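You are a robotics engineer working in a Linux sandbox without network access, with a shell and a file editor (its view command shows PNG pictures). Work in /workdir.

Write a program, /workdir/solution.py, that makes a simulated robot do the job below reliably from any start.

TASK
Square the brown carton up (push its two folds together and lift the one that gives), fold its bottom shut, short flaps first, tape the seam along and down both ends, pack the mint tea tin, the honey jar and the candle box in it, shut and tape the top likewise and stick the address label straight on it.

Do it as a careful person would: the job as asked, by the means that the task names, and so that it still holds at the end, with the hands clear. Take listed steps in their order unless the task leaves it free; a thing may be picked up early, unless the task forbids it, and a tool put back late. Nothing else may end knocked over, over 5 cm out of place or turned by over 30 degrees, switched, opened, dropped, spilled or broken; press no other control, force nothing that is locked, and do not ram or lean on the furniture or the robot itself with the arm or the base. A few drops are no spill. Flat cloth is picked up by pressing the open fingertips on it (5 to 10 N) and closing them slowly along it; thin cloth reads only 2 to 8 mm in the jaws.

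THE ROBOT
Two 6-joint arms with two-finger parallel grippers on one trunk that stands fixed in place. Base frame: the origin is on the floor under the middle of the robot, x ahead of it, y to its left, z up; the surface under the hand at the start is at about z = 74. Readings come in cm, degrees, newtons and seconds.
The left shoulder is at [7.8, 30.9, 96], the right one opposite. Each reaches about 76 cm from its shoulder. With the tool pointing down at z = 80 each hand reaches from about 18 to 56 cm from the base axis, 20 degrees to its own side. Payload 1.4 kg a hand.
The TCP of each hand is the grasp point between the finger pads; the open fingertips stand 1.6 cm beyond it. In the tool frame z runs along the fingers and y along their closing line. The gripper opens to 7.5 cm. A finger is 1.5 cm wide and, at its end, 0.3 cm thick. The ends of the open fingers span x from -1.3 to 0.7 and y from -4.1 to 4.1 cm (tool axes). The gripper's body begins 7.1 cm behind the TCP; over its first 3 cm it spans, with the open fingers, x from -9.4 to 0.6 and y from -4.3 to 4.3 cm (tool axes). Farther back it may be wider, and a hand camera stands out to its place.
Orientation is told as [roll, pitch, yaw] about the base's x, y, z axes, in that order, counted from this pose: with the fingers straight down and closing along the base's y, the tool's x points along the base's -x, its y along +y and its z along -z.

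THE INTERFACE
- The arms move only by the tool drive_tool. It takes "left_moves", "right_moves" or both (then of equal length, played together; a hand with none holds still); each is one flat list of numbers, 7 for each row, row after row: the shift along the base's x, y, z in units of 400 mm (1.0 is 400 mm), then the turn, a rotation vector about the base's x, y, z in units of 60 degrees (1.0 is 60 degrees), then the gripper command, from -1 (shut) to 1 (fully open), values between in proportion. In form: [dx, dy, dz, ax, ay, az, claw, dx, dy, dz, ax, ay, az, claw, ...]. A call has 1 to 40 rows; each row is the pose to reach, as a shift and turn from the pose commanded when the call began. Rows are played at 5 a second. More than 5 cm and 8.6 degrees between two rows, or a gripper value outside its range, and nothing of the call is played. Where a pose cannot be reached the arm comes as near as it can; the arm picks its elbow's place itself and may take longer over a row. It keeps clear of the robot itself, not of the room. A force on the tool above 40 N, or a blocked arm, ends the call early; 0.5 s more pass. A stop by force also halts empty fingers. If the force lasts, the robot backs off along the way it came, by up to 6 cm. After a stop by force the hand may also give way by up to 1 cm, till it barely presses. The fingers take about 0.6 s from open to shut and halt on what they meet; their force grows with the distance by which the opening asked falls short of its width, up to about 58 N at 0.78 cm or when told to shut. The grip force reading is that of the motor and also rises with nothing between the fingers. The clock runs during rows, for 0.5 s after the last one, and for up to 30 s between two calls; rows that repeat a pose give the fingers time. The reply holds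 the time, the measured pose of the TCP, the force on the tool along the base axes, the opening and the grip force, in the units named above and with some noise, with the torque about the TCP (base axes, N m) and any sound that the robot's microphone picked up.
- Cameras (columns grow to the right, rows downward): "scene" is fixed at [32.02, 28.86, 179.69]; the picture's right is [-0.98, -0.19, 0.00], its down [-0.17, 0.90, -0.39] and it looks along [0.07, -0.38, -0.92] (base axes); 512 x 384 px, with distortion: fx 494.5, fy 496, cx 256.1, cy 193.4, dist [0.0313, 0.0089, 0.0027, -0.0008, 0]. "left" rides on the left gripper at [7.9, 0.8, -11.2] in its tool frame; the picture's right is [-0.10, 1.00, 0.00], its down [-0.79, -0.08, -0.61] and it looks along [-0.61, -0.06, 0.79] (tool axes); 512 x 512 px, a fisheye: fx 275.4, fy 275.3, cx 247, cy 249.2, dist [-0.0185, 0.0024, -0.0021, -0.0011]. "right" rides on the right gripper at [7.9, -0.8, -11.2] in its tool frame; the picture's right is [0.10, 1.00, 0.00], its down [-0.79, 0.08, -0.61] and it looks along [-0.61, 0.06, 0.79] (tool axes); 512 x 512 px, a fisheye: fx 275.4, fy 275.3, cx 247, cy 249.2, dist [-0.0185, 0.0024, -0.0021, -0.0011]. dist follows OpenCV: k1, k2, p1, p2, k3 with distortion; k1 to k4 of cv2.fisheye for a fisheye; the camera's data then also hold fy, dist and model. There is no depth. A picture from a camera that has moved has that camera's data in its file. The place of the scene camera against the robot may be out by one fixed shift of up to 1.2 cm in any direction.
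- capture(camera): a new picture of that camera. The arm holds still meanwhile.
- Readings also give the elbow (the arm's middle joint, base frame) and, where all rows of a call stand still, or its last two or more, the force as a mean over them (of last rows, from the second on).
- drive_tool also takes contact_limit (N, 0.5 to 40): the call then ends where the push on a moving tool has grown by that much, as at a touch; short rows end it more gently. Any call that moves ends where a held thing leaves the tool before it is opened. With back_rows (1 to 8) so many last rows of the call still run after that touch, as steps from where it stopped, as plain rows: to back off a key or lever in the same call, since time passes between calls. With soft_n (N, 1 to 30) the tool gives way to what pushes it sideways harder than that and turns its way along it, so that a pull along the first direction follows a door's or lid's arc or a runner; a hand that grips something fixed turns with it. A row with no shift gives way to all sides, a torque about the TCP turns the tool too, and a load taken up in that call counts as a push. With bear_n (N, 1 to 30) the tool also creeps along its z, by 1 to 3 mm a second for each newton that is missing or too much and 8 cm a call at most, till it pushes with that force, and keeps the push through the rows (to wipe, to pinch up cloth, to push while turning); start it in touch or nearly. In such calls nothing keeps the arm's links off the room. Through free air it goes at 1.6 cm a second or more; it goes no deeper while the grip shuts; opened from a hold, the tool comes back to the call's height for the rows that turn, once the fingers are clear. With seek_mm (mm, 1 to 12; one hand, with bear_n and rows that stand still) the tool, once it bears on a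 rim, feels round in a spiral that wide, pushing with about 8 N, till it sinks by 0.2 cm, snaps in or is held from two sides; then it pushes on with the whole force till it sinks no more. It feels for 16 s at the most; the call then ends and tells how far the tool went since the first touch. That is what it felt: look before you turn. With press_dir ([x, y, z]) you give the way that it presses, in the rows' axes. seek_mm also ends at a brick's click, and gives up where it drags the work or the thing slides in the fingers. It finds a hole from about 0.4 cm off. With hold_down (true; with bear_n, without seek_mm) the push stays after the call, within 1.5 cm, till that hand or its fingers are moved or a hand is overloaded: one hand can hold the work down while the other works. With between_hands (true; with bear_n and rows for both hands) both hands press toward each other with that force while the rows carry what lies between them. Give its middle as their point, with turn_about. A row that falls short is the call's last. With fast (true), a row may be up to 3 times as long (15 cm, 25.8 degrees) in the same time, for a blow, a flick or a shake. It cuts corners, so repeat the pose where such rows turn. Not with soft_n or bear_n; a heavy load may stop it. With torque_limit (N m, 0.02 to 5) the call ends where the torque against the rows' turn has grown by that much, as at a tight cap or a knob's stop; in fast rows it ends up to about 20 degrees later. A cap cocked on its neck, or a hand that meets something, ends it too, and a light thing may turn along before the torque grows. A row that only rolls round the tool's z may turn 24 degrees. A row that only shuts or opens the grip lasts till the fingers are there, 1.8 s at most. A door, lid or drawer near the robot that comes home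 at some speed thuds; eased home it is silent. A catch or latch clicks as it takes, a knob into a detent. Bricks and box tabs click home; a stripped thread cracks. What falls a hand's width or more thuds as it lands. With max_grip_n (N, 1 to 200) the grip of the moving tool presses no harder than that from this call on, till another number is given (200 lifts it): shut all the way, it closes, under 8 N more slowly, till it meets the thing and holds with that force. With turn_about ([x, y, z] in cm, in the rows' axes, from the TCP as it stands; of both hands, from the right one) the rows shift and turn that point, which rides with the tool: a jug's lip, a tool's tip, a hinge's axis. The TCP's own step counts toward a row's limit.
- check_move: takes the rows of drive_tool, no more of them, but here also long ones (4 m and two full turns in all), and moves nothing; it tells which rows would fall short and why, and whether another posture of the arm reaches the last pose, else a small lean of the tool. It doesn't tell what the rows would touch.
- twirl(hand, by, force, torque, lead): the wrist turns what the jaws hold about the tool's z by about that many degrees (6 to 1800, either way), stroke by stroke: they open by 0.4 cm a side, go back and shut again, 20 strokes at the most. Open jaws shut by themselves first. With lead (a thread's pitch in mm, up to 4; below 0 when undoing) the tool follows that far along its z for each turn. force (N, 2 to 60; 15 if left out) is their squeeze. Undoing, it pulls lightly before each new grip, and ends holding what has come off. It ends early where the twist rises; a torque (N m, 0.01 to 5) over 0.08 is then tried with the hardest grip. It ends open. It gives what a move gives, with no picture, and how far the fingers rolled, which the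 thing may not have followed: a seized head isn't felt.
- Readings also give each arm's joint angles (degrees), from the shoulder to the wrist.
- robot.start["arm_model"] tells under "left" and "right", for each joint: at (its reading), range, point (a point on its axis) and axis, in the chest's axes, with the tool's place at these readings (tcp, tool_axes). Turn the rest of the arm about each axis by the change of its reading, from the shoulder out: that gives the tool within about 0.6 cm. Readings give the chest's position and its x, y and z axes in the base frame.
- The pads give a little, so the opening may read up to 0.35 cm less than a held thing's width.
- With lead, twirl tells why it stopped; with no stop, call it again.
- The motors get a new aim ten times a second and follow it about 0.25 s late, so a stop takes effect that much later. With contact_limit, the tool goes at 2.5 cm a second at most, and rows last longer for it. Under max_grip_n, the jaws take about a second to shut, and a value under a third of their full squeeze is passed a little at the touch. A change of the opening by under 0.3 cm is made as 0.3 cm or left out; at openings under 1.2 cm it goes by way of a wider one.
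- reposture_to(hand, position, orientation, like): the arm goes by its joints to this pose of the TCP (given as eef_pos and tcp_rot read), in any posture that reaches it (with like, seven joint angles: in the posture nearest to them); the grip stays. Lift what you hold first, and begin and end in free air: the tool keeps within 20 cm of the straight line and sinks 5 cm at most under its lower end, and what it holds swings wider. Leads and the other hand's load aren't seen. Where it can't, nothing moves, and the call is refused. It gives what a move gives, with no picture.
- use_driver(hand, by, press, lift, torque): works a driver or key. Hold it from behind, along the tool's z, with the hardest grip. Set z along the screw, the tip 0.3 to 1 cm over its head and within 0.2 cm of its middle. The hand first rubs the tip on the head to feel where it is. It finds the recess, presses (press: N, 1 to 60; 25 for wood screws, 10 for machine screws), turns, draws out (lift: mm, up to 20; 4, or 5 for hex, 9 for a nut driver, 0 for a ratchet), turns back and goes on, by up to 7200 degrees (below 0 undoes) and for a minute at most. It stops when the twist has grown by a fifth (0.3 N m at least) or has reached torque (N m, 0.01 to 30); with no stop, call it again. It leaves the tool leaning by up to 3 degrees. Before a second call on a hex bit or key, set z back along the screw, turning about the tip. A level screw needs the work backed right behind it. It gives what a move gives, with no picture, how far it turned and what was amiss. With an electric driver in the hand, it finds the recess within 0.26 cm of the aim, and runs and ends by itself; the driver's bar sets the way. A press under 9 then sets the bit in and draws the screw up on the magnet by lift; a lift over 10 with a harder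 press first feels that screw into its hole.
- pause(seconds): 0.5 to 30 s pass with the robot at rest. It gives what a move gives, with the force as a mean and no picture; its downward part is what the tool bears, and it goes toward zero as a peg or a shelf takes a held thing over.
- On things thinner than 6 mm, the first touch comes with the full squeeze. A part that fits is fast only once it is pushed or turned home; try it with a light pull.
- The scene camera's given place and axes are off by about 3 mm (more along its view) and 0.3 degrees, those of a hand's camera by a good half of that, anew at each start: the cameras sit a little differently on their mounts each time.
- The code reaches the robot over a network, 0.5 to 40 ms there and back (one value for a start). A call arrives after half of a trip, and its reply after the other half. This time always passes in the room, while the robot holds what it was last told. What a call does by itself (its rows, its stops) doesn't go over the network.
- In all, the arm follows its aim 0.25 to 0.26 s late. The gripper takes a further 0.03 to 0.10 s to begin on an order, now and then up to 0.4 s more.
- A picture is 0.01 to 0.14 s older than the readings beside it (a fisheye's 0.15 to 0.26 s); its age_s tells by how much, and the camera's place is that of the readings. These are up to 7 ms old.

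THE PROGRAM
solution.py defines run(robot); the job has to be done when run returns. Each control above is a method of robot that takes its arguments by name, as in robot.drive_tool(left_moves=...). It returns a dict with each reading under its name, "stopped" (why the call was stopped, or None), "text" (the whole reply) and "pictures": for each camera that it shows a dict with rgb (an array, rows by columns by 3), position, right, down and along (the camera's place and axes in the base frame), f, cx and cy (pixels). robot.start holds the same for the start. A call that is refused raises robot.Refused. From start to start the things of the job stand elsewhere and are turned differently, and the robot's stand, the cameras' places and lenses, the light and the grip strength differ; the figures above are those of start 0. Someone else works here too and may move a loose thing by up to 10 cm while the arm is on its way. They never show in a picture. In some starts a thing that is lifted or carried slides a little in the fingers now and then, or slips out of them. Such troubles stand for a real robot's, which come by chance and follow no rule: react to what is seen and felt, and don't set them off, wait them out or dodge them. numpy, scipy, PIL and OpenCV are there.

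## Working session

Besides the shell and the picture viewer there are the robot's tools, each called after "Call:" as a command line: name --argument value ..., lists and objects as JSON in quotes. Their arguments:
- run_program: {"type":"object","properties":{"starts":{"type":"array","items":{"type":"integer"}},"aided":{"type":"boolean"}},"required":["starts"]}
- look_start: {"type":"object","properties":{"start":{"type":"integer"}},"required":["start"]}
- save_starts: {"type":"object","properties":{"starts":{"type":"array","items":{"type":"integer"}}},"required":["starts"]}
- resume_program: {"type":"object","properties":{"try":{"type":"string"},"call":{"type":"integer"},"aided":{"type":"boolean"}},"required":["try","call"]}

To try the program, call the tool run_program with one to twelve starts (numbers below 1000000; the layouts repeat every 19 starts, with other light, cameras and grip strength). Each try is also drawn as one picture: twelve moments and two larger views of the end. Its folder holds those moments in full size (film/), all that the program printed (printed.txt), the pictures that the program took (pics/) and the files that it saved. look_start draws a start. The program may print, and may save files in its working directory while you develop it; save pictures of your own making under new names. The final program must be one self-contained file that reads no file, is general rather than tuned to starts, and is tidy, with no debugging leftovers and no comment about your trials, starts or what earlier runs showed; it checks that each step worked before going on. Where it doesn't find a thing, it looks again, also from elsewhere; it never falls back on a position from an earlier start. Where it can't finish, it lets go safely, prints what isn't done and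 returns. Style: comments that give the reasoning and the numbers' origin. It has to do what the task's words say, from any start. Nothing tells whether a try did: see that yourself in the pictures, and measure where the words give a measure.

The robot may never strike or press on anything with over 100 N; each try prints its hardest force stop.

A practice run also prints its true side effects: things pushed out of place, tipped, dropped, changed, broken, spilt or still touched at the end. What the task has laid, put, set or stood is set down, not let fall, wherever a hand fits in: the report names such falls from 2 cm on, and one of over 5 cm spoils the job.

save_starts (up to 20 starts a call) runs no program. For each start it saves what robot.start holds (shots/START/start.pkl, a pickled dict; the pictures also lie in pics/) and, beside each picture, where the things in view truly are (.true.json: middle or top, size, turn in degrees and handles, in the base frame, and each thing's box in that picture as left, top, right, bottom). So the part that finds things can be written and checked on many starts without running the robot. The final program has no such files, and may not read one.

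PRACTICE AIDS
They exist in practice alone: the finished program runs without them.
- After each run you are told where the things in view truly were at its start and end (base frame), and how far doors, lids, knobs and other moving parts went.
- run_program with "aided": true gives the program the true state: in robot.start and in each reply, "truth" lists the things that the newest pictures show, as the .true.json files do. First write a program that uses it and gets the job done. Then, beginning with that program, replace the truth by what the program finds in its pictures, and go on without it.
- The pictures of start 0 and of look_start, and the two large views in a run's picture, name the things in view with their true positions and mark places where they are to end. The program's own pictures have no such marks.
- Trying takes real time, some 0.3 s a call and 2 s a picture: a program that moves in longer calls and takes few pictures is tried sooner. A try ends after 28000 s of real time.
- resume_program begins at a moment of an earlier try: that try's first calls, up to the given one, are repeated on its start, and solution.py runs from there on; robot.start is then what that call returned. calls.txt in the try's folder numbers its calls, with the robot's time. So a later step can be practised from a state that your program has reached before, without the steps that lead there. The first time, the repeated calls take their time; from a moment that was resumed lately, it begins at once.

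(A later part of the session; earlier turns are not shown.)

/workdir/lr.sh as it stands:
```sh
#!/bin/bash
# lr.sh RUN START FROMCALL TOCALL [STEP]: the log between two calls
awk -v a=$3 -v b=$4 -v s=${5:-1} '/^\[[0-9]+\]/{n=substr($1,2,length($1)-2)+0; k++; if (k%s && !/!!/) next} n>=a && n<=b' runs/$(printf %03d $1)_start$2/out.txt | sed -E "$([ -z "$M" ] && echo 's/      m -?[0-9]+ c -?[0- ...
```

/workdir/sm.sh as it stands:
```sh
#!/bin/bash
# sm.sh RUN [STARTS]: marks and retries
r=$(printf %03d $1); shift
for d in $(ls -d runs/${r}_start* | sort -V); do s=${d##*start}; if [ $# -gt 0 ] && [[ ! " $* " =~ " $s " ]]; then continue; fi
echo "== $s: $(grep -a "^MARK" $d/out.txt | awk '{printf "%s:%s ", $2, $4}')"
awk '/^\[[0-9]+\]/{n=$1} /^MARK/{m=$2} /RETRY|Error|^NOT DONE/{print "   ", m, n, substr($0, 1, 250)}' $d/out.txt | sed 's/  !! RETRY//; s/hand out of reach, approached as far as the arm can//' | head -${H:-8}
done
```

```bash
cd /workdir; H=14 ./sm.sh 113; cat ph.sh lq.sh sk.sh
```

```text
== 38: survey:121 aside:155 open:202 square:282 bottom:499 tape:668 over:734 spread:840 tin:884 jar:926 candles:1030 top:1241 tape2:1464 label:1513 press:1537 back:1571 
    square [482]  the left hand is held up ['fold_bottom', 'fold_shut', 'push_flaps', 'follow']
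    jar [979]  stopped in row 4 (right hand): the held thing left the tool; the commanded pose is now the measured one ['<lambda>', 'pack', 'put_in', 'pick_up', 'shift', 'move', 'follow', 'play', 'drive', 'drive']
== 39: survey:121 aside:179 open:228 
    survey [139]  stopped in row 5 (right hand): the held thing left the tool; the commanded pose is now the measured one ['<lambda>', 'lay_gun_aside', 'move_gun', 'take_gun', 'pick_up', 'shift', 'move', 'follow', 'play', 'drive', 'drive']
    open [265]  the left arm cannot reach [ 44. -21. 102.] ['square_up', 'set_square', 'shear', '__init__', 'take_flaps', 'follow']
    open [351]  stopped in row 7 (left hand): the held thing left the tool; the commanded pose is now the measured one ['square_up', 'set_square', 'shear', 'go', 'follow', 'play', 'drive', 'drive']
    open [386]  the carton is not to be seen ['inspect', 'look']
    open [443]  the fingers missed the carton's flap ['square_up', 'set_square', 'shear', '__init__', 'take_flaps']
    open [476]  the carton is not to be seen ['inspect', 'look']
== 45: survey:121 aside:153 open:200 square:282 bottom:496 tape:667 over:741 spread:845 tin:891 jar:933 candles:985 top:1180 
    top [1187]  left hand would fall short: row 11, 12, 13, 14 (row 11: the arm would meet the robot's body; short by 0.8 cm and 2.0 degrees; no clear posture reaches the last pose from here; it does with the tool turned by [-11.0, 6.0, -9.0] degrees abou
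    top [1216]  left hand would fall short: row 27, 28, 29, 30 (row 27: the arm would meet the robot's body; short by 0.5 cm and 1.0 degrees; no clear posture reaches the last pose from here; it does with the tool turned by [-11.0, 6.0, -9.0] degrees abou
    top [1245]  left hand would fall short: row 3, 4, 5, 6 (row 3: the arm would meet the robot's body; short by 0.8 cm and 5.0 degrees; no clear posture reaches the last pose from here; it does with the tool turned by [-11.0, 6.0, -8.0] degrees about the
    top [1278]  left hand would fall short: row 20, 21, 22, 23, 24, 25, 26, 27 (row 20: the arm would meet the robot's body; short by 0.3 cm and 4.0 degrees; no clear posture reaches the last pose from here; it does with the tool turned by [-11.0, 6.0, -8
    top [1305]  left hand would fall short: row 23, 24, 25, 26, 27, 28, 29, 30 (row 23: the arm would meet the robot's body; short by 0.6 cm and 7.0 degrees; no clear posture reaches the last pose from here; it does with the tool turned by [-11.0, 6.0, -8
== 47: survey:121 aside:151 open:198 square:276 bottom:488 tape:657 over:733 spread:835 tin:873 jar:915 candles:961 top:1251 tape2:1480 label:1523 press:1549 back:1581 
    candles [1073]  left hand would fall short: row 3 (row 3: the arm would meet the robot's body; short by 0.4 cm and 1.0 degrees; no clear posture reaches the last pose from here; it does with the tool turned by [-11.0, 9.0, -6.0] degrees about the base axe
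#!/bin/bash
# ph.sh RUN START FROMMARK TOMARK [nth]: the log between two marks
awk -v a="MARK $3 " -v b="MARK $4 " -v n=${5:-1} 'index($0,a)||(a=="MARK - "&&NR==1){on=1} on{ if(/^\[/){if(k++%n==0)print} else print} on&&index($0,b){exit}' runs/$(printf %03d $1)_start$2/out.txt | sed -E 's/      m/ m/g; s/ F -?[0-9]+ -?[0-9]+ -?[0-9]+//g; s/[lr]b=9[0-9] //g; s/th=8[789] //; s/ t90//; s/ (79.0|86.4) y/ y/; s/\| true.*//; s/-0\.0/0/g; s/ 0\.0/ 0/g' | cut -c1-${W:-150}
#!/bin/bash
W=400 ./lr.sh "$@" | sed -E 's/[lr]b=(9[0-9]|10[0-9]) //g; s/[fB]b=(89|9[01]) //g; s/th=8[789] //; s/ t90//; s/ (79.0|86.4) y/ y/; s/\| true.*//; s/-0\.0/0/g; s/ 0\.0/ 0/g' | cut -c1-${WW:-150}
#!/bin/bash
# sk.sh RUN START [nth stroke]: one stroke, compactly
awk -v k=${3:-1} '/hold the carton for/{h++} h>=2*k-1&&h<=2*k{ if(/^\[/){c=$(NF-4)" "$(NF-3)" "$(NF-1); if($2=="l")print $1,"left",$3,$4,$5,"e",$7,$8,$9,c} else if(/^</){print $0,c} else print; if(/RETRY|MARK/)exit}' runs/$(printf %03d $1)_start$2/out.txt | sed 's/      m/ m/g; s/hold the carton for the tape gun//; s/a rip[a-z ,]*/rip /; s/a snap[a-z ,]*/SNAP /' | cut -c1-${W:-125}
```

```bash
cd /workdir && W=190 ./ph.sh 113 39 open XX | head -120
```

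```text
MARK open call 228 cpu 20 clock None
  place carton 36.9 -23.0 -59.7 cost 4.9
[230] l 28.4 45.2 103.2 e 0.3 0.2 0 | th=52 37.6 -18.6 74.2 y-88 t0
[232] r 27.5 -43.5 103.2 e 0 0 0 | th=52 37.6 -18.6 74.2 y-88 t0
 m 62 c 2.4 m 66 c 0.6 m 28 c 1.2 m 11 c 6.9 m 41 c 9.6 m 20 c 10.2 m 9 c 11.1 m 18 c 11.3  hand take the carton by its flap left [ 5.7 48.3  0.6  3.5 48.   4. ] 24 26
[234] l 24.1 -22.9 89.3 e -0.1 0.4 -0.7 | th=48 37.6 -18.6 74.2 y-88 t0
  LOOK carton 37.5 -22.8 -88.8 skew 55 moved 0 -0.3 -0.1 score 0.50 err -0.2 0.3 0.4 -0.8
[238] l 29.2 -23.1 86.0 e 0.1 0.5 -0.4 | th=48 37.6 -18.6 74.2 y-88 t0
[240] l 29.2 -23.1 86.0 e 0.5 -0.4 0.9 gap 0.3 | Bb=-15 ft=3 th=2 37.7 -14.8 79.8 y-91 t29
[242] l 42.2 -20.1 98.5 e 0.1 0.7 -0.6 gap 0.29 | Bb=-2 th=37 31.6 -18.4 86.5 y-60 t84
[244] l 42.2 -20.1 98.4 e -0.1 0.6 -0.6 gap 0.29 | Bb=-2 th=36 31.5 -18.5 86.5 y-59 t84
[246] l 42.2 -20.1 98.4 e -0.2 0.3 -0.2 gap 0.29 | Bb=-2 th=36 31.6 -18.9 86.8 y-59 t84
[248] l 42.2 -20.1 98.4 e 0 -0.1 0.8 gap 0.29 | Bb=-2 th=36 31.9 -19.4 87.6 y-59 t83
[250] l 42.2 -20.1 94.4 e 0.9 -1.4 2.5 gap 0.29 | Bb=3 ft=2 th=30 33.0 -19.2 y-59 t89
[252] l 42.2 -20.1 94.4 e 0.8 -1.4 2.5 | th=30 33.3 -19.0 y-59
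[254] l 41.8 -20.3 100.4 e 0.3 -1.0 1.3 | th=30 33.3 -19.0 y-60
[256] l 30.4 -14.0 105.5 e 0.1 0.2 -0.2 | th=30 33.3 -19.0 y-60
[259] r 30.7 -33.1 100.3 e -0.3 0.2 -0.1 | th=30 33.3 -19.0 y-60
  LOOK carton 39.5 -21.7 -65.3 skew 45 moved 2.5 1.3 -5.7 score 0.31 (0.12) err -0.5 0.5 0 -5.3
 m 26 c 1.3 m 9 c 5.6 m 28 c 5.1 m 19 c 8.2  hand pair left [ 5.  54.7  0.3  3.   0.3] 13
 m 26 c 1.0 m 21 c 2.4 m 10 c 3.9 m 23 c 9.0  hand pair right [ -2.  -14.1  -0.8   3.5  19.2] 9
 m 25 c 1.0 m 7 c 2.9 m 28 c 4.6 m 22 c 8.1  hand pair left [ 5.3 55.   0.4  3.2  9.2] 16
 m 25 c 1.2 m 16 c 2.9 m 10 c 3.8 m 23 c 9.0  hand pair right [ -1.9 -15.5  -0.5   3.5  14.3] 5
[263] l 45.5 -20.7 100.9 e 0.3 0.3 -0.3 | th=30 33.3 -19.0 y-60
[265] r 31.2 -18.3 99.8 e 0.1 0.2 -0.1 | th=30 33.3 -19.0 y-60
  LOOK carton 38.4 -22.7 -70.3 skew 40 moved -1.1 -1.0 -5.0 score 0.37 err -1.6 -0.5 0 -10.3
  !! RETRY the left arm cannot reach [ 44. -21. 102.] ['square_up', 'set_square', 'shear', '__init__', 'take_flaps', 'follow']
[270] l 47.0 -18.2 103.7 e 0.6 0.1 0.4 | th=30 33.3 -19.0 y-60
[272] r 30.3 -18.0 103.6 e 0.4 0.1 -0.1 | th=30 33.3 -19.0 y-60
[274] l 28.4 45.2 103.2 e 0.2 0.2 0.1 | th=30 33.3 -19.0 y-60
[276] r 27.5 -43.5 103.2 e 0 -0.3 -0.1 | th=30 33.3 -19.0 y-60
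[278] l 41.0 -7.9 103.0 e -0.2 -0.2 0 | th=30 33.3 -19.0 y-60
[281] r 31.2 -25.2 104.9 e 0.1 0 0 | th=30 33.3 -19.0 y-60
  LOOK carton 40.1 -22.1 -62.0 skew 35 moved 1.8 0.6 8.3 score 0.40 err 0.1 0.1 0 -2.0
  FLAPS near 6 (0.52) 
  FLAPS far 2 (0.58) 
  FLAPS left 4 (0.54) 
  FLAPS right 4 (0.52) 
  place carton 36.9 -22.7 -59.4 cost 4.9
[285] l 28.4 45.2 103.2 e 0.1 0.2 0.1 | th=30 33.3 -19.0 y-60
[287] r 27.5 -43.5 103.2 e 0 -0.1 0.1 | th=30 33.3 -19.0 y-60
 m 21 c 3.6 m 7 c 8.9 m 24 c 3.6 m 10 c 8.9 m 22 c 13.9 m 22 c 13.4 m 23 c 13.1 m 24 c 12.7  hand take the carton by its flap right [ 5.9 25.5  0.4  3.5  5.3  2.2] 41 2
[289] r 44.4 -21.3 100.0 e 0.2 0.4 -0.3 | th=30 33.3 -19.0 y-60
  LOOK carton 40.4 -21.8 -61.1 skew 35 moved 0.3 0.3 0.9 score 0.42 err 0.4 0.4 0 -1.1
[293] r 44.9 -20.9 94.0 e -0.3 0.2 -0.3 | th=30 33.3 -19.0 y-60
[295] r 44.9 -20.9 94.0 e -0.1 0.2 -0.4 gap 0.29 | Bb=2 th=33 33.6 -19.1 y-61
[297] r 41.3 -21.6 94.0 e 0.8 0.3 0.4 gap 0.29 | ft=2 th=32 31.6 -19.5 y-60 t85
[299] r 41.3 -21.6 94.0 e 0.3 0.2 0.2 gap 0.29 | ft=2 th=30 31.2 -19.4 y-59 t86
[301] r 41.3 -21.6 94.0 e 0.3 0.1 0.2 gap 0.29 | ft=2 th=30 31.2 -19.4 y-59 t86
[303] r 41.3 -21.6 94.0 e -0.1 0 0.1 gap 0.29 | ft=2 th=29 30.8 -19.4 y-59 t87
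[305] r 41.3 -21.6 94.0 e -0.1 0 0.1 gap 0.29 | ft=2 th=29 30.8 -19.4 y-59 t87
[307] r 41.3 -21.6 94.0 e -0.6 -0.1 0 | ft=2 th=29 31.3 -19.2 y-59 t89
[309] r 41.2 -21.7 100.0 e -0.8 -0.2 -0.3 | th=29 31.6 -18.9 y-59
[311] l 41.1 -6.9 101.7 e 0.3 -0.2 -0.4 | th=29 31.6 -19.0 y-59
[314] r 30.9 -32.1 99.8 e 0 0.1 0.2 | th=29 31.6 -19.0 y-59
  LOOK carton 38.3 -22.1 -59.5 skew 30 moved 1.4 0.6 -0.1 score 0.46 err 0.1 0 0 -0.5
 m 22 c 1.2 m 4 c 3.8 m 36 c 4.2 m 32 c 7.5  hand pair left [ 3.8 55.   0.4  3.5  1.7] 12
 m 29 c -2.4 m 17 c -2.0 m 13 c 4.6 m 21 c 9.0  hand pair right [ -3.4 -10.7  -0.5   3.5  14.8] 250
 m 21 c -0.8 m 2 c 0.7 m 36 c 4.4 m 32 c 7.6  hand pair left [ 3.9 55.   0.6  3.3 17.7] 69
 m 18 c -0.6 m 12 c 1.2 m 6 c 2.8 m 22 c 9.0  hand pair right [ -2.7 -27.2  -1.    2.9  14.7] 50
[318] l 44.5 -23.3 100.7 e 0.2 0 0.1 | th=29 31.6 -19.0 y-59
[320] r 30.8 -17.0 100.5 e 0.2 0.3 0.3 | th=29 31.6 -19.0 y-59
  LOOK carton 38.4 -21.9 -60.8 skew 33 moved 0.2 0.2 -1.3 score 0.42 err 0.2 0.3 0 -1.8
[325] l 43.7 -23.6 94.8 e 0.2 0.2 -0.3 | r 31.6 -16.4 94.6 e 0 0 0 | th=29 31.6 -19.0 y-59
[327] l 43.7 -23.6 94.8 e 0.3 -0.1 0.4 gap 3.35 | r 31.6 -16.4 94.6 e -0.6 -0.4 -0.4 gap 0.31 | fb=-6 th=28 32.8 -18.7 86.3 y-55 t84
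[329] l 45.1 -22.8 94.6 e -1.4 -0.6 1.2 gap 3.31 | r 29.9 -17.4 94.4 e -0.2 -0.1 -0.2 gap 0.29 | fb=-9 Bb=-6 th=34 32.2 -19.1 86.3 y-58 t80
[331] l 45.8 -20.6 94.6 e -1.5 -0.7 1.4 gap 3.31 | r 29.1 -19.6 94.4 e 0 0.4 -0.2 gap 0.29 | fb=-12 Bb=-6 ft=3 th=47 31.5 -20.7 86.3 y-57 t82
[333] l 45.9 -18.4 94.6 e -0.4 -0.6 0.6 gap 3.33 | r 29.0 -21.8 94.4 e 0.1 0.3 0.1 gap 0.3 | fb=-18 Bb=-6 ft=3 th=63 31.0 -23.3 86.5 y-57 t88
[335] l 45.3 -16.1 94.6 e 0 -0.3 0.2 gap 3.35 | r 29.6 -24.1 94.4 e -0.1 0.3 0.1 gap 0.33 | fb=-20 Bb=-7 ft=2 th=80 31.4 -25.5 86.6 y-57
[337] l 44.1 -14.2 94.6 e 0.5 -0.2 0.2 gap 3.35 | r 30.8 -26.0 94.4 e -0.2 0.5 0 gap 0.31 | fb=-21 Bb=-8 th=96 32.6 -27.2 86.6 y-57
[339] l 42.4 -12.7 94.6 e 0.4 -0.1 0.1 gap 3.35 | r 32.6 -27.5 94.4 e -0.1 0.2 0 gap 0.33 | fb=-22 Bb=-9 th=115 34.4 -29.0 86.6 y-57
[341] l 40.2 -11.8 94.6 e 0.5 -0.1 0.1 gap 3.35 | r 34.7 -28.4 94.4 e -0.2 0.3 -0.1 gap 0.33 | fb=-21 Bb=-9 th=130 36.3 -29.8 86.6 y-56 t91
[343] l 39.5 -11.6 94.6 e 0.5 -0.1 0.1 gap 3.33 | r 35.4 -28.6 94.4 e -0.1 0.2 -0.1 gap 0.34 | fb=-21 Bb=-9 th=135 37.2 -29.9 86.5 y-55 t91
[345] l 39.5 -11.6 94.6 e 0.4 -0.1 0.1 gap 3.31 | r 35.4 -28.6 94.4 e -0.2 0.2 -0.1 gap 0.35 | fb=-21 Bb=-9 th=135 37.2 -29.9 86.5 y-55 t91
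[347] l 39.5 -11.6 94.6 e 0.4 -0.1 0.1 gap 3.31 | r 35.4 -28.6 94.4 e -0.2 0.2 -0.1 gap 0.35 | fb=-21 Bb=-9 th=135 37.2 -29.9 86.5 y-55 t91
[349] l 41.0 -10.8 93.3 e -1.2 -0.4 0.8 gap 3.25 | r 34.0 -29.4 93.1 e -0.2 0.8 0 gap 0.33 | fb=-58 Bb=-26 th=134 37.0 -29.4 86.5 y-56
[351] l 40.7 -10.3 93.8 e 0 0 0 gap 0.3 | r 34.7 -29.8 93.9 e 0 0 0 gap 0.29 | fb=-41 Bb=-32 th=135 37.2 -31.5 86.6 y-62 t91 !! stopped in row 7 (left hand): the held thing left the tool; th
  !! RETRY stopped in row 7 (left hand): the held thing left the tool; the commanded pose is now the measured one ['square_up', 'set_square', 'shear', 'go', 'follow', 'play', 'drive', 'drive
[353] l 40.7 -10.3 93.8 e 0 -0.1 0.1 | fb=-38 lb=-2 Bb=-17 th=131 37.2 -31.4 86.5 y-61
[355] r 34.7 -29.8 93.9 e -0.1 0.1 -0.1 | fb=-28 Bb=-15 th=99 32.7 -27.5 y-55
[357] l 41.7 -6.7 95.0 e 0 -0.1 0.1 | fb=-29 Bb=-15 th=96 33.6 -25.1 y-55
[359] r 31.0 -30.5 95.3 e 0.7 0 0.7 | fb=-28 Bb=-14 th=91 31.3 -23.3 y-60
[361] l 43.0 -4.4 98.1 e 0.3 0.1 0.1 | fb=-29 Bb=-13 th=91 31.5 -23.1 y-62
[363] r 28.4 -31.3 98.2 e 0.3 -0.2 0.5 | fb=-28 Bb=-13 th=90 31.5 -23.1 y-62
[365] l 28.4 45.2 103.2 e -0.2 -0.1 0 | fb=-28 Bb=-13 th=90 31.5 -23.1 y-62
[367] r 27.5 -43.5 103.2 e 0.2 -0.2 0.1 | fb=-28 Bb=-13 th=90 31.5 -23.1 y-62
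[369] l 40.6 -7.2 103.8 e -0.2 -0.1 -0.1 | Bb=-13 fb=-28 th=90 31.5 -23.1 y-62
[372] r 30.7 -25.1 105.2 e 0 -0.1 -0.1 | fb=-28 Bb=-13 th=90 31.5 -23.1 y-62
  LOOK carton 30.2 -30.0 -61.3 skew 141 moved -8.3 -8.1 -0.5 score 0.20 err -8.0 -10.9 0 0.7
[376] l 34.6 -11.9 106.8 e -0.1 -0.2 0 | fb=-28 Bb=-13 th=90 31.5 -23.1 y-62
[379] r 30.3 -23.4 106.1 e 0.1 -0.2 0 | fb=-28 Bb=-13 th=90 31.5 -23.1 y-62
  LOOK carton 30.4 -31.2 -54.0 skew 138 moved -8.0 -9.3 6.8 score 0.22 err -7.8 -12.2 0 8.0
[383] l 42.6 -8.0 103.1 e 0.4 0.3 -0.2 | fb=-28 Bb=-13 th=90 31.5 -23.1 y-62
[386] r 34.9 -26.9 103.0 e 0.2 -0.2 0 | fb=-28 Bb=-13 th=90 31.5 -23.1 y-62
  LOOK carton 30.5 -30.1 -61.7 skew 145 moved -8.0 -8.2 -0.9 score 0.22 err -7.7 -11.1 0 0.3
  !! RETRY the carton is not to be seen ['inspect', 'look']
[390] l 28.4 45.2 103.2 e -0.1 0.3 0 | fb=-28 Bb=-13 th=90 31.5 -23.1 y-62
[392] r 27.5 -43.5 103.2 e 0.1 -0.1 0 | fb=-28 Bb=-13 th=90 31.5 -23.1 y-62
[394] l 40.8 -6.9 102.9 e -0.2 0.1 0.1 | Bb=-13 fb=-28 th=90 31.5 -23.1 y-62
[397] r 30.9 -24.9 104.8 e 0.1 0.2 -0.1 | fb=-28 Bb=-13 th=90 31.5 -23.1 y-62
  LOOK carton 30.4 -30.1 -61.7 skew 144 moved -8.0 -8.2 -0.9 score 0.27 err -7.8 -11.0 0 0.3
  FLAPS near 20 (0.25) 
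  FLAPS far 26 (0.57) 
  FLAPS left 6 (0.19) 
  FLAPS right 4 (0.20) 
  place carton 36.8 -23.0 -59.5 cost 4.8
[401] l 28.4 45.2 103.2 e -0.2 -0.1 -0.4 | fb=-28 Bb=-13 th=90 31.5 -23.1 y-62
[403] r 27.5 -43.5 103.2 e -0.1 -0.1 0.1 | fb=-28 Bb=-13 th=90 31.5 -23.1 y-62
 m 16 c 0.9 m 13 c 8.2 m 25 c 0.9 m 25 c 8.5 m 19 c 10.2 m 22 c 11.4 m 23 c 12.4 m 25 c 13.2  hand take the carton by its flap right [  5.3 -21.5  -0.1   2.6   7.6   7. ] 56 44
[405] r 24.8 -19.1 99.9 e 0 0 0 | fb=-28 Bb=-13 th=90 31.5 -23.1 y-62
  LOOK carton 30.4 -30.1 -61.9 skew 144 moved 0 0 -0.2 score 0.47 err -7.8 -11.0 0 0.1
[409] r 27.1 -17.8 94.5 e -0.2 -0.2 -0.1 | fb=-28 Bb=-13 th=90 31.5 -23.1 y-62
[411] r 27.1 -17.8 94.5 e 0.2 0 0 gap 0.29 | fb=-27 Bb=-13 31.4 -23.2 y-62
[413] r 33.1 -10.8 94.5 e -0.1 -0.3 -0.1 gap 0.29 | fb=-26 Bb=-13 th=83 37.1 -16.5 y-60
[415] r 33.1 -10.8 94.5 e 0.1 -0.1 -0.1 gap 0.29 | fb=-26 Bb=-13 th=83 37.2 -16.3 y-60
[417] r 33.1 -10.8 94.5 e 0 0.1 -0.1 gap 0.29 | fb=-26 Bb=-13 th=82 37.1 -16.1 y-59
[419] r 33.1 -10.8 94.5 e 0 0.1 -0.1 gap 0.29 | fb=-26 Bb=-13 th=82 37.1 -16.1 y-59
[421] r 33.1 -10.8 94.5 e 0.1 0.2 0 | fb=-26 Bb=-13 th=82 37.1 -16.1 y-59
[423] r 30.9 -12.1 99.9 e 0.3 0.3 0.5 | fb=-26 Bb=-13 th=82 37.1 -16.1 y-59
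[425] l 39.5 -8.4 102.9 e -0.3 -0.2 -0.3 | fb=-26 Bb=-13 th=82 37.1 -16.1 y-59
```

```bash
cd /workdir && cat p/b_robot.py
```

```text
# ---------------------------------------------------------------- arms

# The joints are springs. These stiffnesses (N m/rad) and the friction in Arm.lead are fitted to the difference
# between commanded and measured joint angles; the gears' give (degrees per N m) and play to the cameras' places.
STIFFNESS = vec(80, 80, 80, 10, 10, 10)
GIVE = vec(0, 0.045, 0.08, 0.53, 0.9, 0)
PLAY = vec(0.14, 0.04, 0, 0.04, 0.08, 0.17)
TRIM_LIMIT = vec(4, 4, 4, 12, 12, 8)      # degrees of extra lead, about 12 N at the fingertips
NO_FORCE = np.zeros(3)


class Arm:
    """One arm. Joint angles are always those that it reports; poses are where the tool truly is."""

    def __init__(self, name, reply):
        self.name, self.side = name, 1 if name == 'left' else -1
        self.offsets, self.shift = np.zeros(6), np.zeros(3)       # of the joints' zeros and of the whole arm
        self.eye_shift, self.eye_turn = np.zeros(3), np.eye(3)    # of the camera on its mount
        self.let_go()
        self.read(reply)
        self.rest()
        self.grip = self.gap

    def let_go(self):
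        self.cargo = None                 # what it carries, as it last stood, and the tool's pose in that thing's frame
        self.held = np.zeros((0, 4))      # balls (x, y, z, radius) that fill what it carries, in the tool frame
        self.load = (0, np.zeros(3))      # that thing's weight and centre of mass

    def read(self, reply):
        angles = Rotation.from_euler('xyz', reply[self.name + '_tcp_rot'], degrees=True)
        self.reading = vec(*reply[self.name + '_eef_pos']), angles.as_matrix() @ DOWN
        # Both are rounded, so their mean is finer than either. The third of the seven joints never moves.
        self.q = (inverse(self.side, *self.reading) + np.delete(reply[self.name + '_joint angles'], 2)) / 2
        self.gap = reply[self.name + '_finger_gap']

    def rest(self):
        """Takes the place where the arm stands as its aim, as the robot does after a stop."""
        self.command, self.aim = self.reading, self.q.copy()
        self.heading, self.trim = np.zeros(6), np.zeros(6)

    def true(self, q):
        return q + self.offsets + GIVE * weight_torques(q + self.offsets)

    def pose_at(self, q):
        p, R = forward(self.side, self.true(q))
        return p + self.shift, R

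    @property
    def pose(self):
        return self.pose_at(self.q)

    @property
    def goal(self):
        return self.pose_at(self.aim)

    @property
    def tip(self):
        p, R = self.pose
        return p + R @ TIP

    @property
    def lag(self):
        """How far the fingertips stand from their aim: the surest sign of contact on these soft arms."""
        p, R = self.goal
        return self.tip - p - R @ TIP

    def margin(self, q):
        """Degrees to the nearest joint limit, which binds the true and the reported angle, or to a stretched elbow."""
        low, high = q + np.minimum(self.offsets, 0), q + np.maximum(self.offsets, 0)
        return np.minimum(np.minimum(low - Q_MIN, Q_MAX - high).min(-1) - 1.5, low[..., 2] - 34)

    def solve(self, p, R):
        q = inverse(self.side, p - self.shift, R)
        q = q - GIVE * weight_torques(q) - self.offsets
        return q, self.margin(q)

    def lead(self, q, heading, push):
        """How far the command must lie beyond q for the arm to get there and push with this force (and torque)."""
        p, R, joints, axes = chain(self.side, q + self.offsets)

        def torques(point, force):
            return vec(*[np.cross(point - joint, force) @ axis for joint, axis in zip(joints, axes)]) / 100

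        wanted = torques(p, push[:3]) + torques(p + R @ self.load[1], Z * self.load[0])
        if len(push) == 6:
            wanted += np.array(axes) @ push[3:] / 100
        # Friction grows with the weight that a joint bears.
        borne = weight_torques(q + self.offsets)
        friction = vec(0.3, 0.25, 0.3, 0.5, 0.58, 0.55) + vec(0, 0.11, 0.11, 0.4, 1.2, 0) * abs(borne)
        return np.degrees(wanted / STIFFNESS) + heading * friction + vec(0, 0, -0.2, 0, 0, 0) + self.trim


class Rig:
    """The robot's controls in terms of true poses and of forces."""

    def __init__(self, robot):
        self.robot = robot
        self.left, self.right = self.arms = Arm('left', robot.start), Arm('right', robot.start)
        self.scene_shift, self.scene_turn = np.zeros(3), np.eye(3)
        self.heard = ''

    def other(self, arm):
        return self.right if arm is self.left else self.left

    def capture(self, name):
        return Camera(name, self.robot.capture(camera=name)['pictures'][name], self)

    def play(self, rows, **options):
        """Runs {arm: [(joint angles, force), ...]}, all lists equally long."""
        commands = {}
        for arm, own in rows.items():
            before, heading, commands[arm] = arm.aim, arm.heading, []
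            for q, push in own:
                # Friction turns round as soon as a joint has gone a tenth of a degree the other way.
                heading = np.clip(heading + (q - before) / 0.1, -1, 1)
                ahead = np.clip(q + arm.lead(q, heading, push), Q_MIN + 0.3, Q_MAX - 0.3)
                commands[arm].append((forward(arm.side, ahead), q, heading))
                before = q
        # The lead may stretch a row beyond the 5 cm and 8.6 degrees that are allowed.
        sequence, last = [], {arm: arm.command for arm in rows}
        for row in zip(*commands.values()):
            row = dict(zip(rows, row))
            count = max(steps_between(last[arm], row[arm][0], 4.9, 8.4) for arm in rows)
            parts = {arm: between(last[arm], row[arm][0], count) for arm in rows}
            sequence += [{arm: (parts[arm][i], *row[arm][1:]) for arm in rows} for i in range(count)]
            last = {arm: row[arm][0] for arm in rows}
        while sequence:
            # A call has up to 40 rows. Its turns count from its start, and would flip round at 180 degrees.
            turns = [max(norm(rotvec(row[arm][0][1] @ arm.command[1].T)) for arm in rows) for row in sequence[:40]]
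            count = next((i for i, turn in enumerate(turns) if turn > 165), 40)
            self.drive(sequence[:count], options)
            sequence = sequence[count:]

    def drive(self, part, options):
        moves = {}
        for arm in part[0]:
            p0, R0 = arm.command
            poses = [row[arm][0] for row in part]
            moves[arm.name + '_moves'] = [float(v) for p, R in poses
                                          for v in (*(p - p0) / 40, *rotvec(R @ R0.T) / 60, arm.grip / 3.75 - 1)]
        try:
            # A row that falls short would leave the commanded pose unknown, so the robot is asked first.
            answer = self.robot.check_move(**moves)['text']
            if 'fall short' in answer:
                raise Unreachable(answer)
            reply = self.robot.drive_tool(**moves, **options)
        except self.robot.Refused as refusal:
            raise Stopped(str(refusal))
        for arm in self.arms:
            arm.read(reply)
        lines = reply['text'].split('\n')
        self.heard = ' '.join(line for line in lines if line.startswith('heard'))
        why = reply['stopped'] or ' '.join(line for line in lines if 'out of reach' in line)
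        for arm in part[0]:
            arm.command, arm.aim, arm.heading = part[-1][arm]
            if why:
                arm.rest()
        if why:
            raise Stopped(why)

    def follow(self, paths, step=1.0, hold=0, steer=(), **options):
        """Takes each arm in {arm: [(position, rotation[, force]), ...]} through its poses, in straight lines.

        Arms in steer make up for their lag every third row, and so overcome a resistance that isn't known.
        """
        rows, last = {arm: [] for arm in paths}, {arm: arm.goal for arm in paths}
        for poses in zip(*paths.values()):
            count = max(steps_between(last[arm], pose, step, min(3 * step + 1.5, 7)) for arm, pose in zip(paths, poses))
            for arm, pose in zip(paths, poses):
                for p, R in between(last[arm], pose, count):
                    q, margin = arm.solve(p, R)
                    if margin < -1:
                        raise Trouble(f'the {arm.name} arm cannot reach {p.round()}')
                    rows[arm].append((q, pose[2] if len(pose) > 2 else NO_FORCE))
                last[arm] = pose
        rows = {arm: own + own[-1:] * hold for arm, own in rows.items()}
        total = len(next(iter(rows.values())))
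        chunk = 3 if steer else total
        for i in range(0, total, chunk):
            self.play({arm: own[i:i + chunk] for arm, own in rows.items()}, **options)
            for arm in steer:
                if norm(arm.lag) > 3:
                    raise Trouble(f'the {arm.name} hand is held up')
                arm.trim = np.clip(arm.trim + 0.8 * (arm.aim - arm.q), -TRIM_LIMIT, TRIM_LIMIT)

    def move(self, arm, *poses, **options):
        self.follow({arm: poses}, **options)

    def shift(self, arm, by, **options):
        p, R = arm.goal
        self.move(arm, (p + by, R), **options)

    def settle(self, arm):
        """Works off the few millimetres by which an arm comes to rest beside its aim."""
        for _ in range(3):
            if norm(arm.lag) < 0.15:
                break
            arm.trim = np.clip(arm.trim + 0.8 * (arm.aim - arm.q), -TRIM_LIMIT, TRIM_LIMIT)
            self.move(arm, arm.goal, hold=1)

    def jaws(self, arm, gap, **options):
        arm.grip = float(np.clip(gap, 0, 7.5))
        self.move(arm, arm.goal, hold=6 if gap == 0 else 3, **options)


# ---------------------------------------------------------------- cameras

# What the shut gripper covers of its own camera's picture, and the fisheye's image circle.
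GRIPPER_OUTLINE = np.array([(245, 200), (272, 243), (316, 298), (330, 335), (388, 338), (388, 422), (338, 457), (338, 512),
                            (156, 512), (156, 457), (104, 422), (104, 338), (162, 335), (176, 295), (218, 243)])
HAND_MASK = cv2.fillPoly(cv2.circle(np.zeros((512, 512), np.uint8), (247, 249), 292, 255, -1), [GRIPPER_OUTLINE], 0)


class Camera:
    """One picture with the lens and the place that it was taken from."""

    def __init__(self, name, data, rig):
        self.name, self.rgb = name, data['rgb']
        self.focal, self.centre = vec(data['f'], data.get('fy', data['f'])), vec(data['cx'], data['cy'])
        self.lens, self.fisheye = vec(*data.get('dist', [0] * 5)), data.get('model') == 'fisheye'
        u, _, vt = np.linalg.svd(np.column_stack([data['right'], data['down'], data['along']]))
        self.given = vec(*data['position']), u @ vt
        self.postures = {arm.name: (arm.q - PLAY * arm.heading, arm.gap) for arm in rig.arms}
        self.mask = HAND_MASK if self.fisheye else np.full(self.rgb.shape[:2], 255, np.uint8)
        for arm in rig.arms:
            if arm.name == name:
                p, R = arm.reading
                self.given = (self.given[0] - p) @ R, R.T @ self.given[1]
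        self.place(rig)

    def place(self, rig):
        """Sets the camera's true pose from the rig's calibration."""
        if self.name == 'scene':
            self.p, self.R = self.given[0] + rig.scene_shift, rig.scene_turn @ self.given[1]
        else:
            arm = getattr(rig, self.name)
            p, R = arm.pose_at(self.postures[self.name][0])
            self.p, self.R = p + R @ (self.given[0] + arm.eye_shift), R @ arm.eye_turn @ self.given[1]

    def distort(self, x, y):
        k = self.lens
        r2 = x * x + y * y
        gain = 1 + r2 * (k[0] + r2 * (k[1] + r2 * k[4]))
        return np.stack([x * gain + 2 * k[2] * x * y + k[3] * (r2 + 2 * x * x), y * gain + k[2] * (r2 + 2 * y * y) + 2 * k[3] * x * y], -1)

    def stretch(self, angle):
        k, a2 = self.lens, angle * angle
        return 1 + a2 * (k[0] + a2 * (k[1] + a2 * (k[2] + a2 * k[3])))

    def project(self, points):
        c = (points - self.p) @ self.R
        if self.fisheye:
            r = np.hypot(c[..., 0], c[..., 1]) + 1e-9
            angle = np.minimum(np.arctan2(r, c[..., 2]), 1.4)
            return c[..., :2] * (angle * self.stretch(angle) / r)[..., None] * self.focal + self.centre
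        depth = np.maximum(c[..., 2], 1)
        return self.distort(np.clip(c[..., 0] / depth, -2, 2), np.clip(c[..., 1] / depth, -2, 2)) * self.focal + self.centre

    def rays(self, pixels):
        """Unit vectors toward these pixels, in the camera's axes."""
        seen = (pixels - self.centre) / self.focal
        if self.fisheye:
            r = angle = norm(seen) + 1e-9
            for _ in range(6):
                angle = r / self.stretch(angle)
            return np.c_[seen * (np.sin(angle) / r)[:, None], np.cos(angle)]
        ideal = seen
        for _ in range(6):
            ideal = ideal + seen - self.distort(*ideal.T)
        return unit(np.c_[ideal, np.ones(len(ideal))])
```

```bash
cd /workdir && for d in $(ls -d runs/1{0,1}*_start* runs/09*_start* | sort -V); do awk -v d=$d '/MARK open/{on=1} on&&/take the carton by its flap/&&!p{p=1; s=$0; sub(/.*by its flap/,"",s); printf "%s %s :", substr(d,6), s} on&&p&&/^\[/&&/gap 0\.[23]/{if(k<4){match($0,/th=[0-9]+/); a=substr($0,RSTART,RLENGTH); match($0,/ t[0-9]+/); printf " %s%s", a, substr($0,RSTART,RLENGTH); k++}} on&&p&&/hand pair/{print " ->", last; exit} /^\[/{match($0,/th=[0-9]+/); last=substr($0,RSTART,RLENGTH)}' $d/out.txt; done 2>/dev/null | grep -a flap -v | grep -a . | tail -60
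```

```text
102_start0  left [ 5.8 45.   0.9  3.5 36.7  4. ] 11 13 : th=12 t23 th=47 t82 th=47 t84 th=47 t84 -> th=41
102_start1  left [ 5.7 45.8  0.3  3.4 46.6  3.2] 15 16 : th=2 t30 th=41 t84 th=41 t85 th=41 t85 -> th=37
102_start2  left [ 5.4 48.7  0.4  3.3 48.   3.5] 17 18 : th=2 t29 th=42 t84 th=42 t84 th=42 t84 -> th=37
102_start3  left [ 5.1 47.2  1.   3.5 35.1  0. ] 10 11 : th=16 th=51 th=51 th=51 -> th=46
102_start4  left [ 5.6 49.4  0.7  3.5 43.1  2.3] 15 34 : th=3 th=44 th=44 th=44 -> th=40
102_start6  left [ 4.8 50.   0.1  3.5 28.5  3.3] 9 12 : th=30 th=59 th=59 th=59 -> th=54
102_start7  right [ 4.4  3.1 -0.4  3.1 48.   9.5] 101 57 : th=2 t30 th=42 t80 th=42 t80 th=43 t90 -> th=40
102_start9  right [ 3.9 -1.9 -0.3  3.2 48.   5.8] 18 14 : th=2 t31 th=44 t81 th=44 t82 th=43 t90 -> th=42
102_start18  right [ 3.2 -0.1 -1.   3.3 40.5  6.1] 16 11 : th=2 t28 th=44 t82 th=44 t83 th=44 t90 -> th=42
109_start0  left [ 5.  48.5  0.8  3.5 36.6  0.3] 11 14 : th=15 th=52 th=52 th=52 -> th=49
109_start1  left [ 6.1 43.6  0.6  3.5 45.1  7. ] 16 17 : th=2 t32 th=41 t81 th=41 t81 th=41 t81 -> th=35
109_start2  left [ 5.7 47.7  0.2  3.3 43.   5.1] 15 16 : th=4 t30 th=44 t82 th=44 t83 th=44 t83 -> th=38
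109_start3  right [ 3.8 -1.6 -0.6  3.4 38.1  7.4] 11 10 : th=13 t25 th=50 t81 th=50 t81 th=50 t81 -> th=50
109_start4  left [ 5.4 49.   1.   3.5 39.7  3. ] 13 29 : th=9 th=46 th=46 th=46 -> th=40
109_start6  left [ 5.1 49.6  0.1  3.4 28.6  1.4] 9 13 : th=27 th=58 th=58 th=58 -> th=53
109_start7  right [ 4.2  3.1 -0.7  3.3 48.   9.1] 97 38 : th=2 t30 th=43 t79 th=43 t79 th=43 t79 -> th=39
109_start9  right [ 4.2 -3.6 -0.2  2.9 48.   5.3] 19 16 : th=2 t31 th=43 t82 th=43 t82 th=43 t90 -> th=43
111_start24  left [ 4.3 50.   0.7  3.5 25.2  4.9] 8 11 : th=37 t10 th=62 t81 th=62 t82 th=62 t82 -> th=56
111_start27  left [ 5.5 50.   0.1  3.2 43.4  3.6] 16 18 : th=3 t30 th=42 t83 th=42 t84 th=42 t84 -> th=37
111_start29  left [ 4.9 50.   0.5  3.4 32.5  2.7] 10 12 : th=23 t19 th=56 t84 th=56 t85 th=56 t85 -> th=51
111_start30  right [ 4.2 -3.2 -1.   3.3 44.6  7.7] 21 13 : th=2 t30 th=43 t80 th=43 t80 th=43 t80 -> th=40
111_start31  right [ 4.3 -4.5 -0.3  3.4 43.3  9.2] 13 12 : th=2 t31 th=43 t80 th=43 t80 th=44 t87 -> th=40
111_start37  right [ 4.4 -6.  -0.2  3.4 40.4  8.6] 25 11 : th=13 t24 th=51 t81 th=51 t81 th=51 t81 -> th=50
113_start38  left [ 4.5 48.2  0.9  3.4 36.8  3.8] 11 14 : th=14 th=48 th=48 th=48 -> th=44
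113_start39  left [ 5.7 48.3  0.6  3.5 48.   4. ] 24 26 : th=2 t29 th=37 t84 th=36 t84 th=36 t84 -> th=30
113_start45  right [ 4.7  3.5 -0.7  3.2 48.   9.5] 115 61 : th=2 t31 th=43 t79 th=43 t79 th=43 t79 -> th=41
113_start47  right [ 3.7 -1.5 -0.5  3.4 48.   4.9] 18 14 : th=2 t31 th=43 t82 th=43 t83 th=42 t90 -> th=42
```

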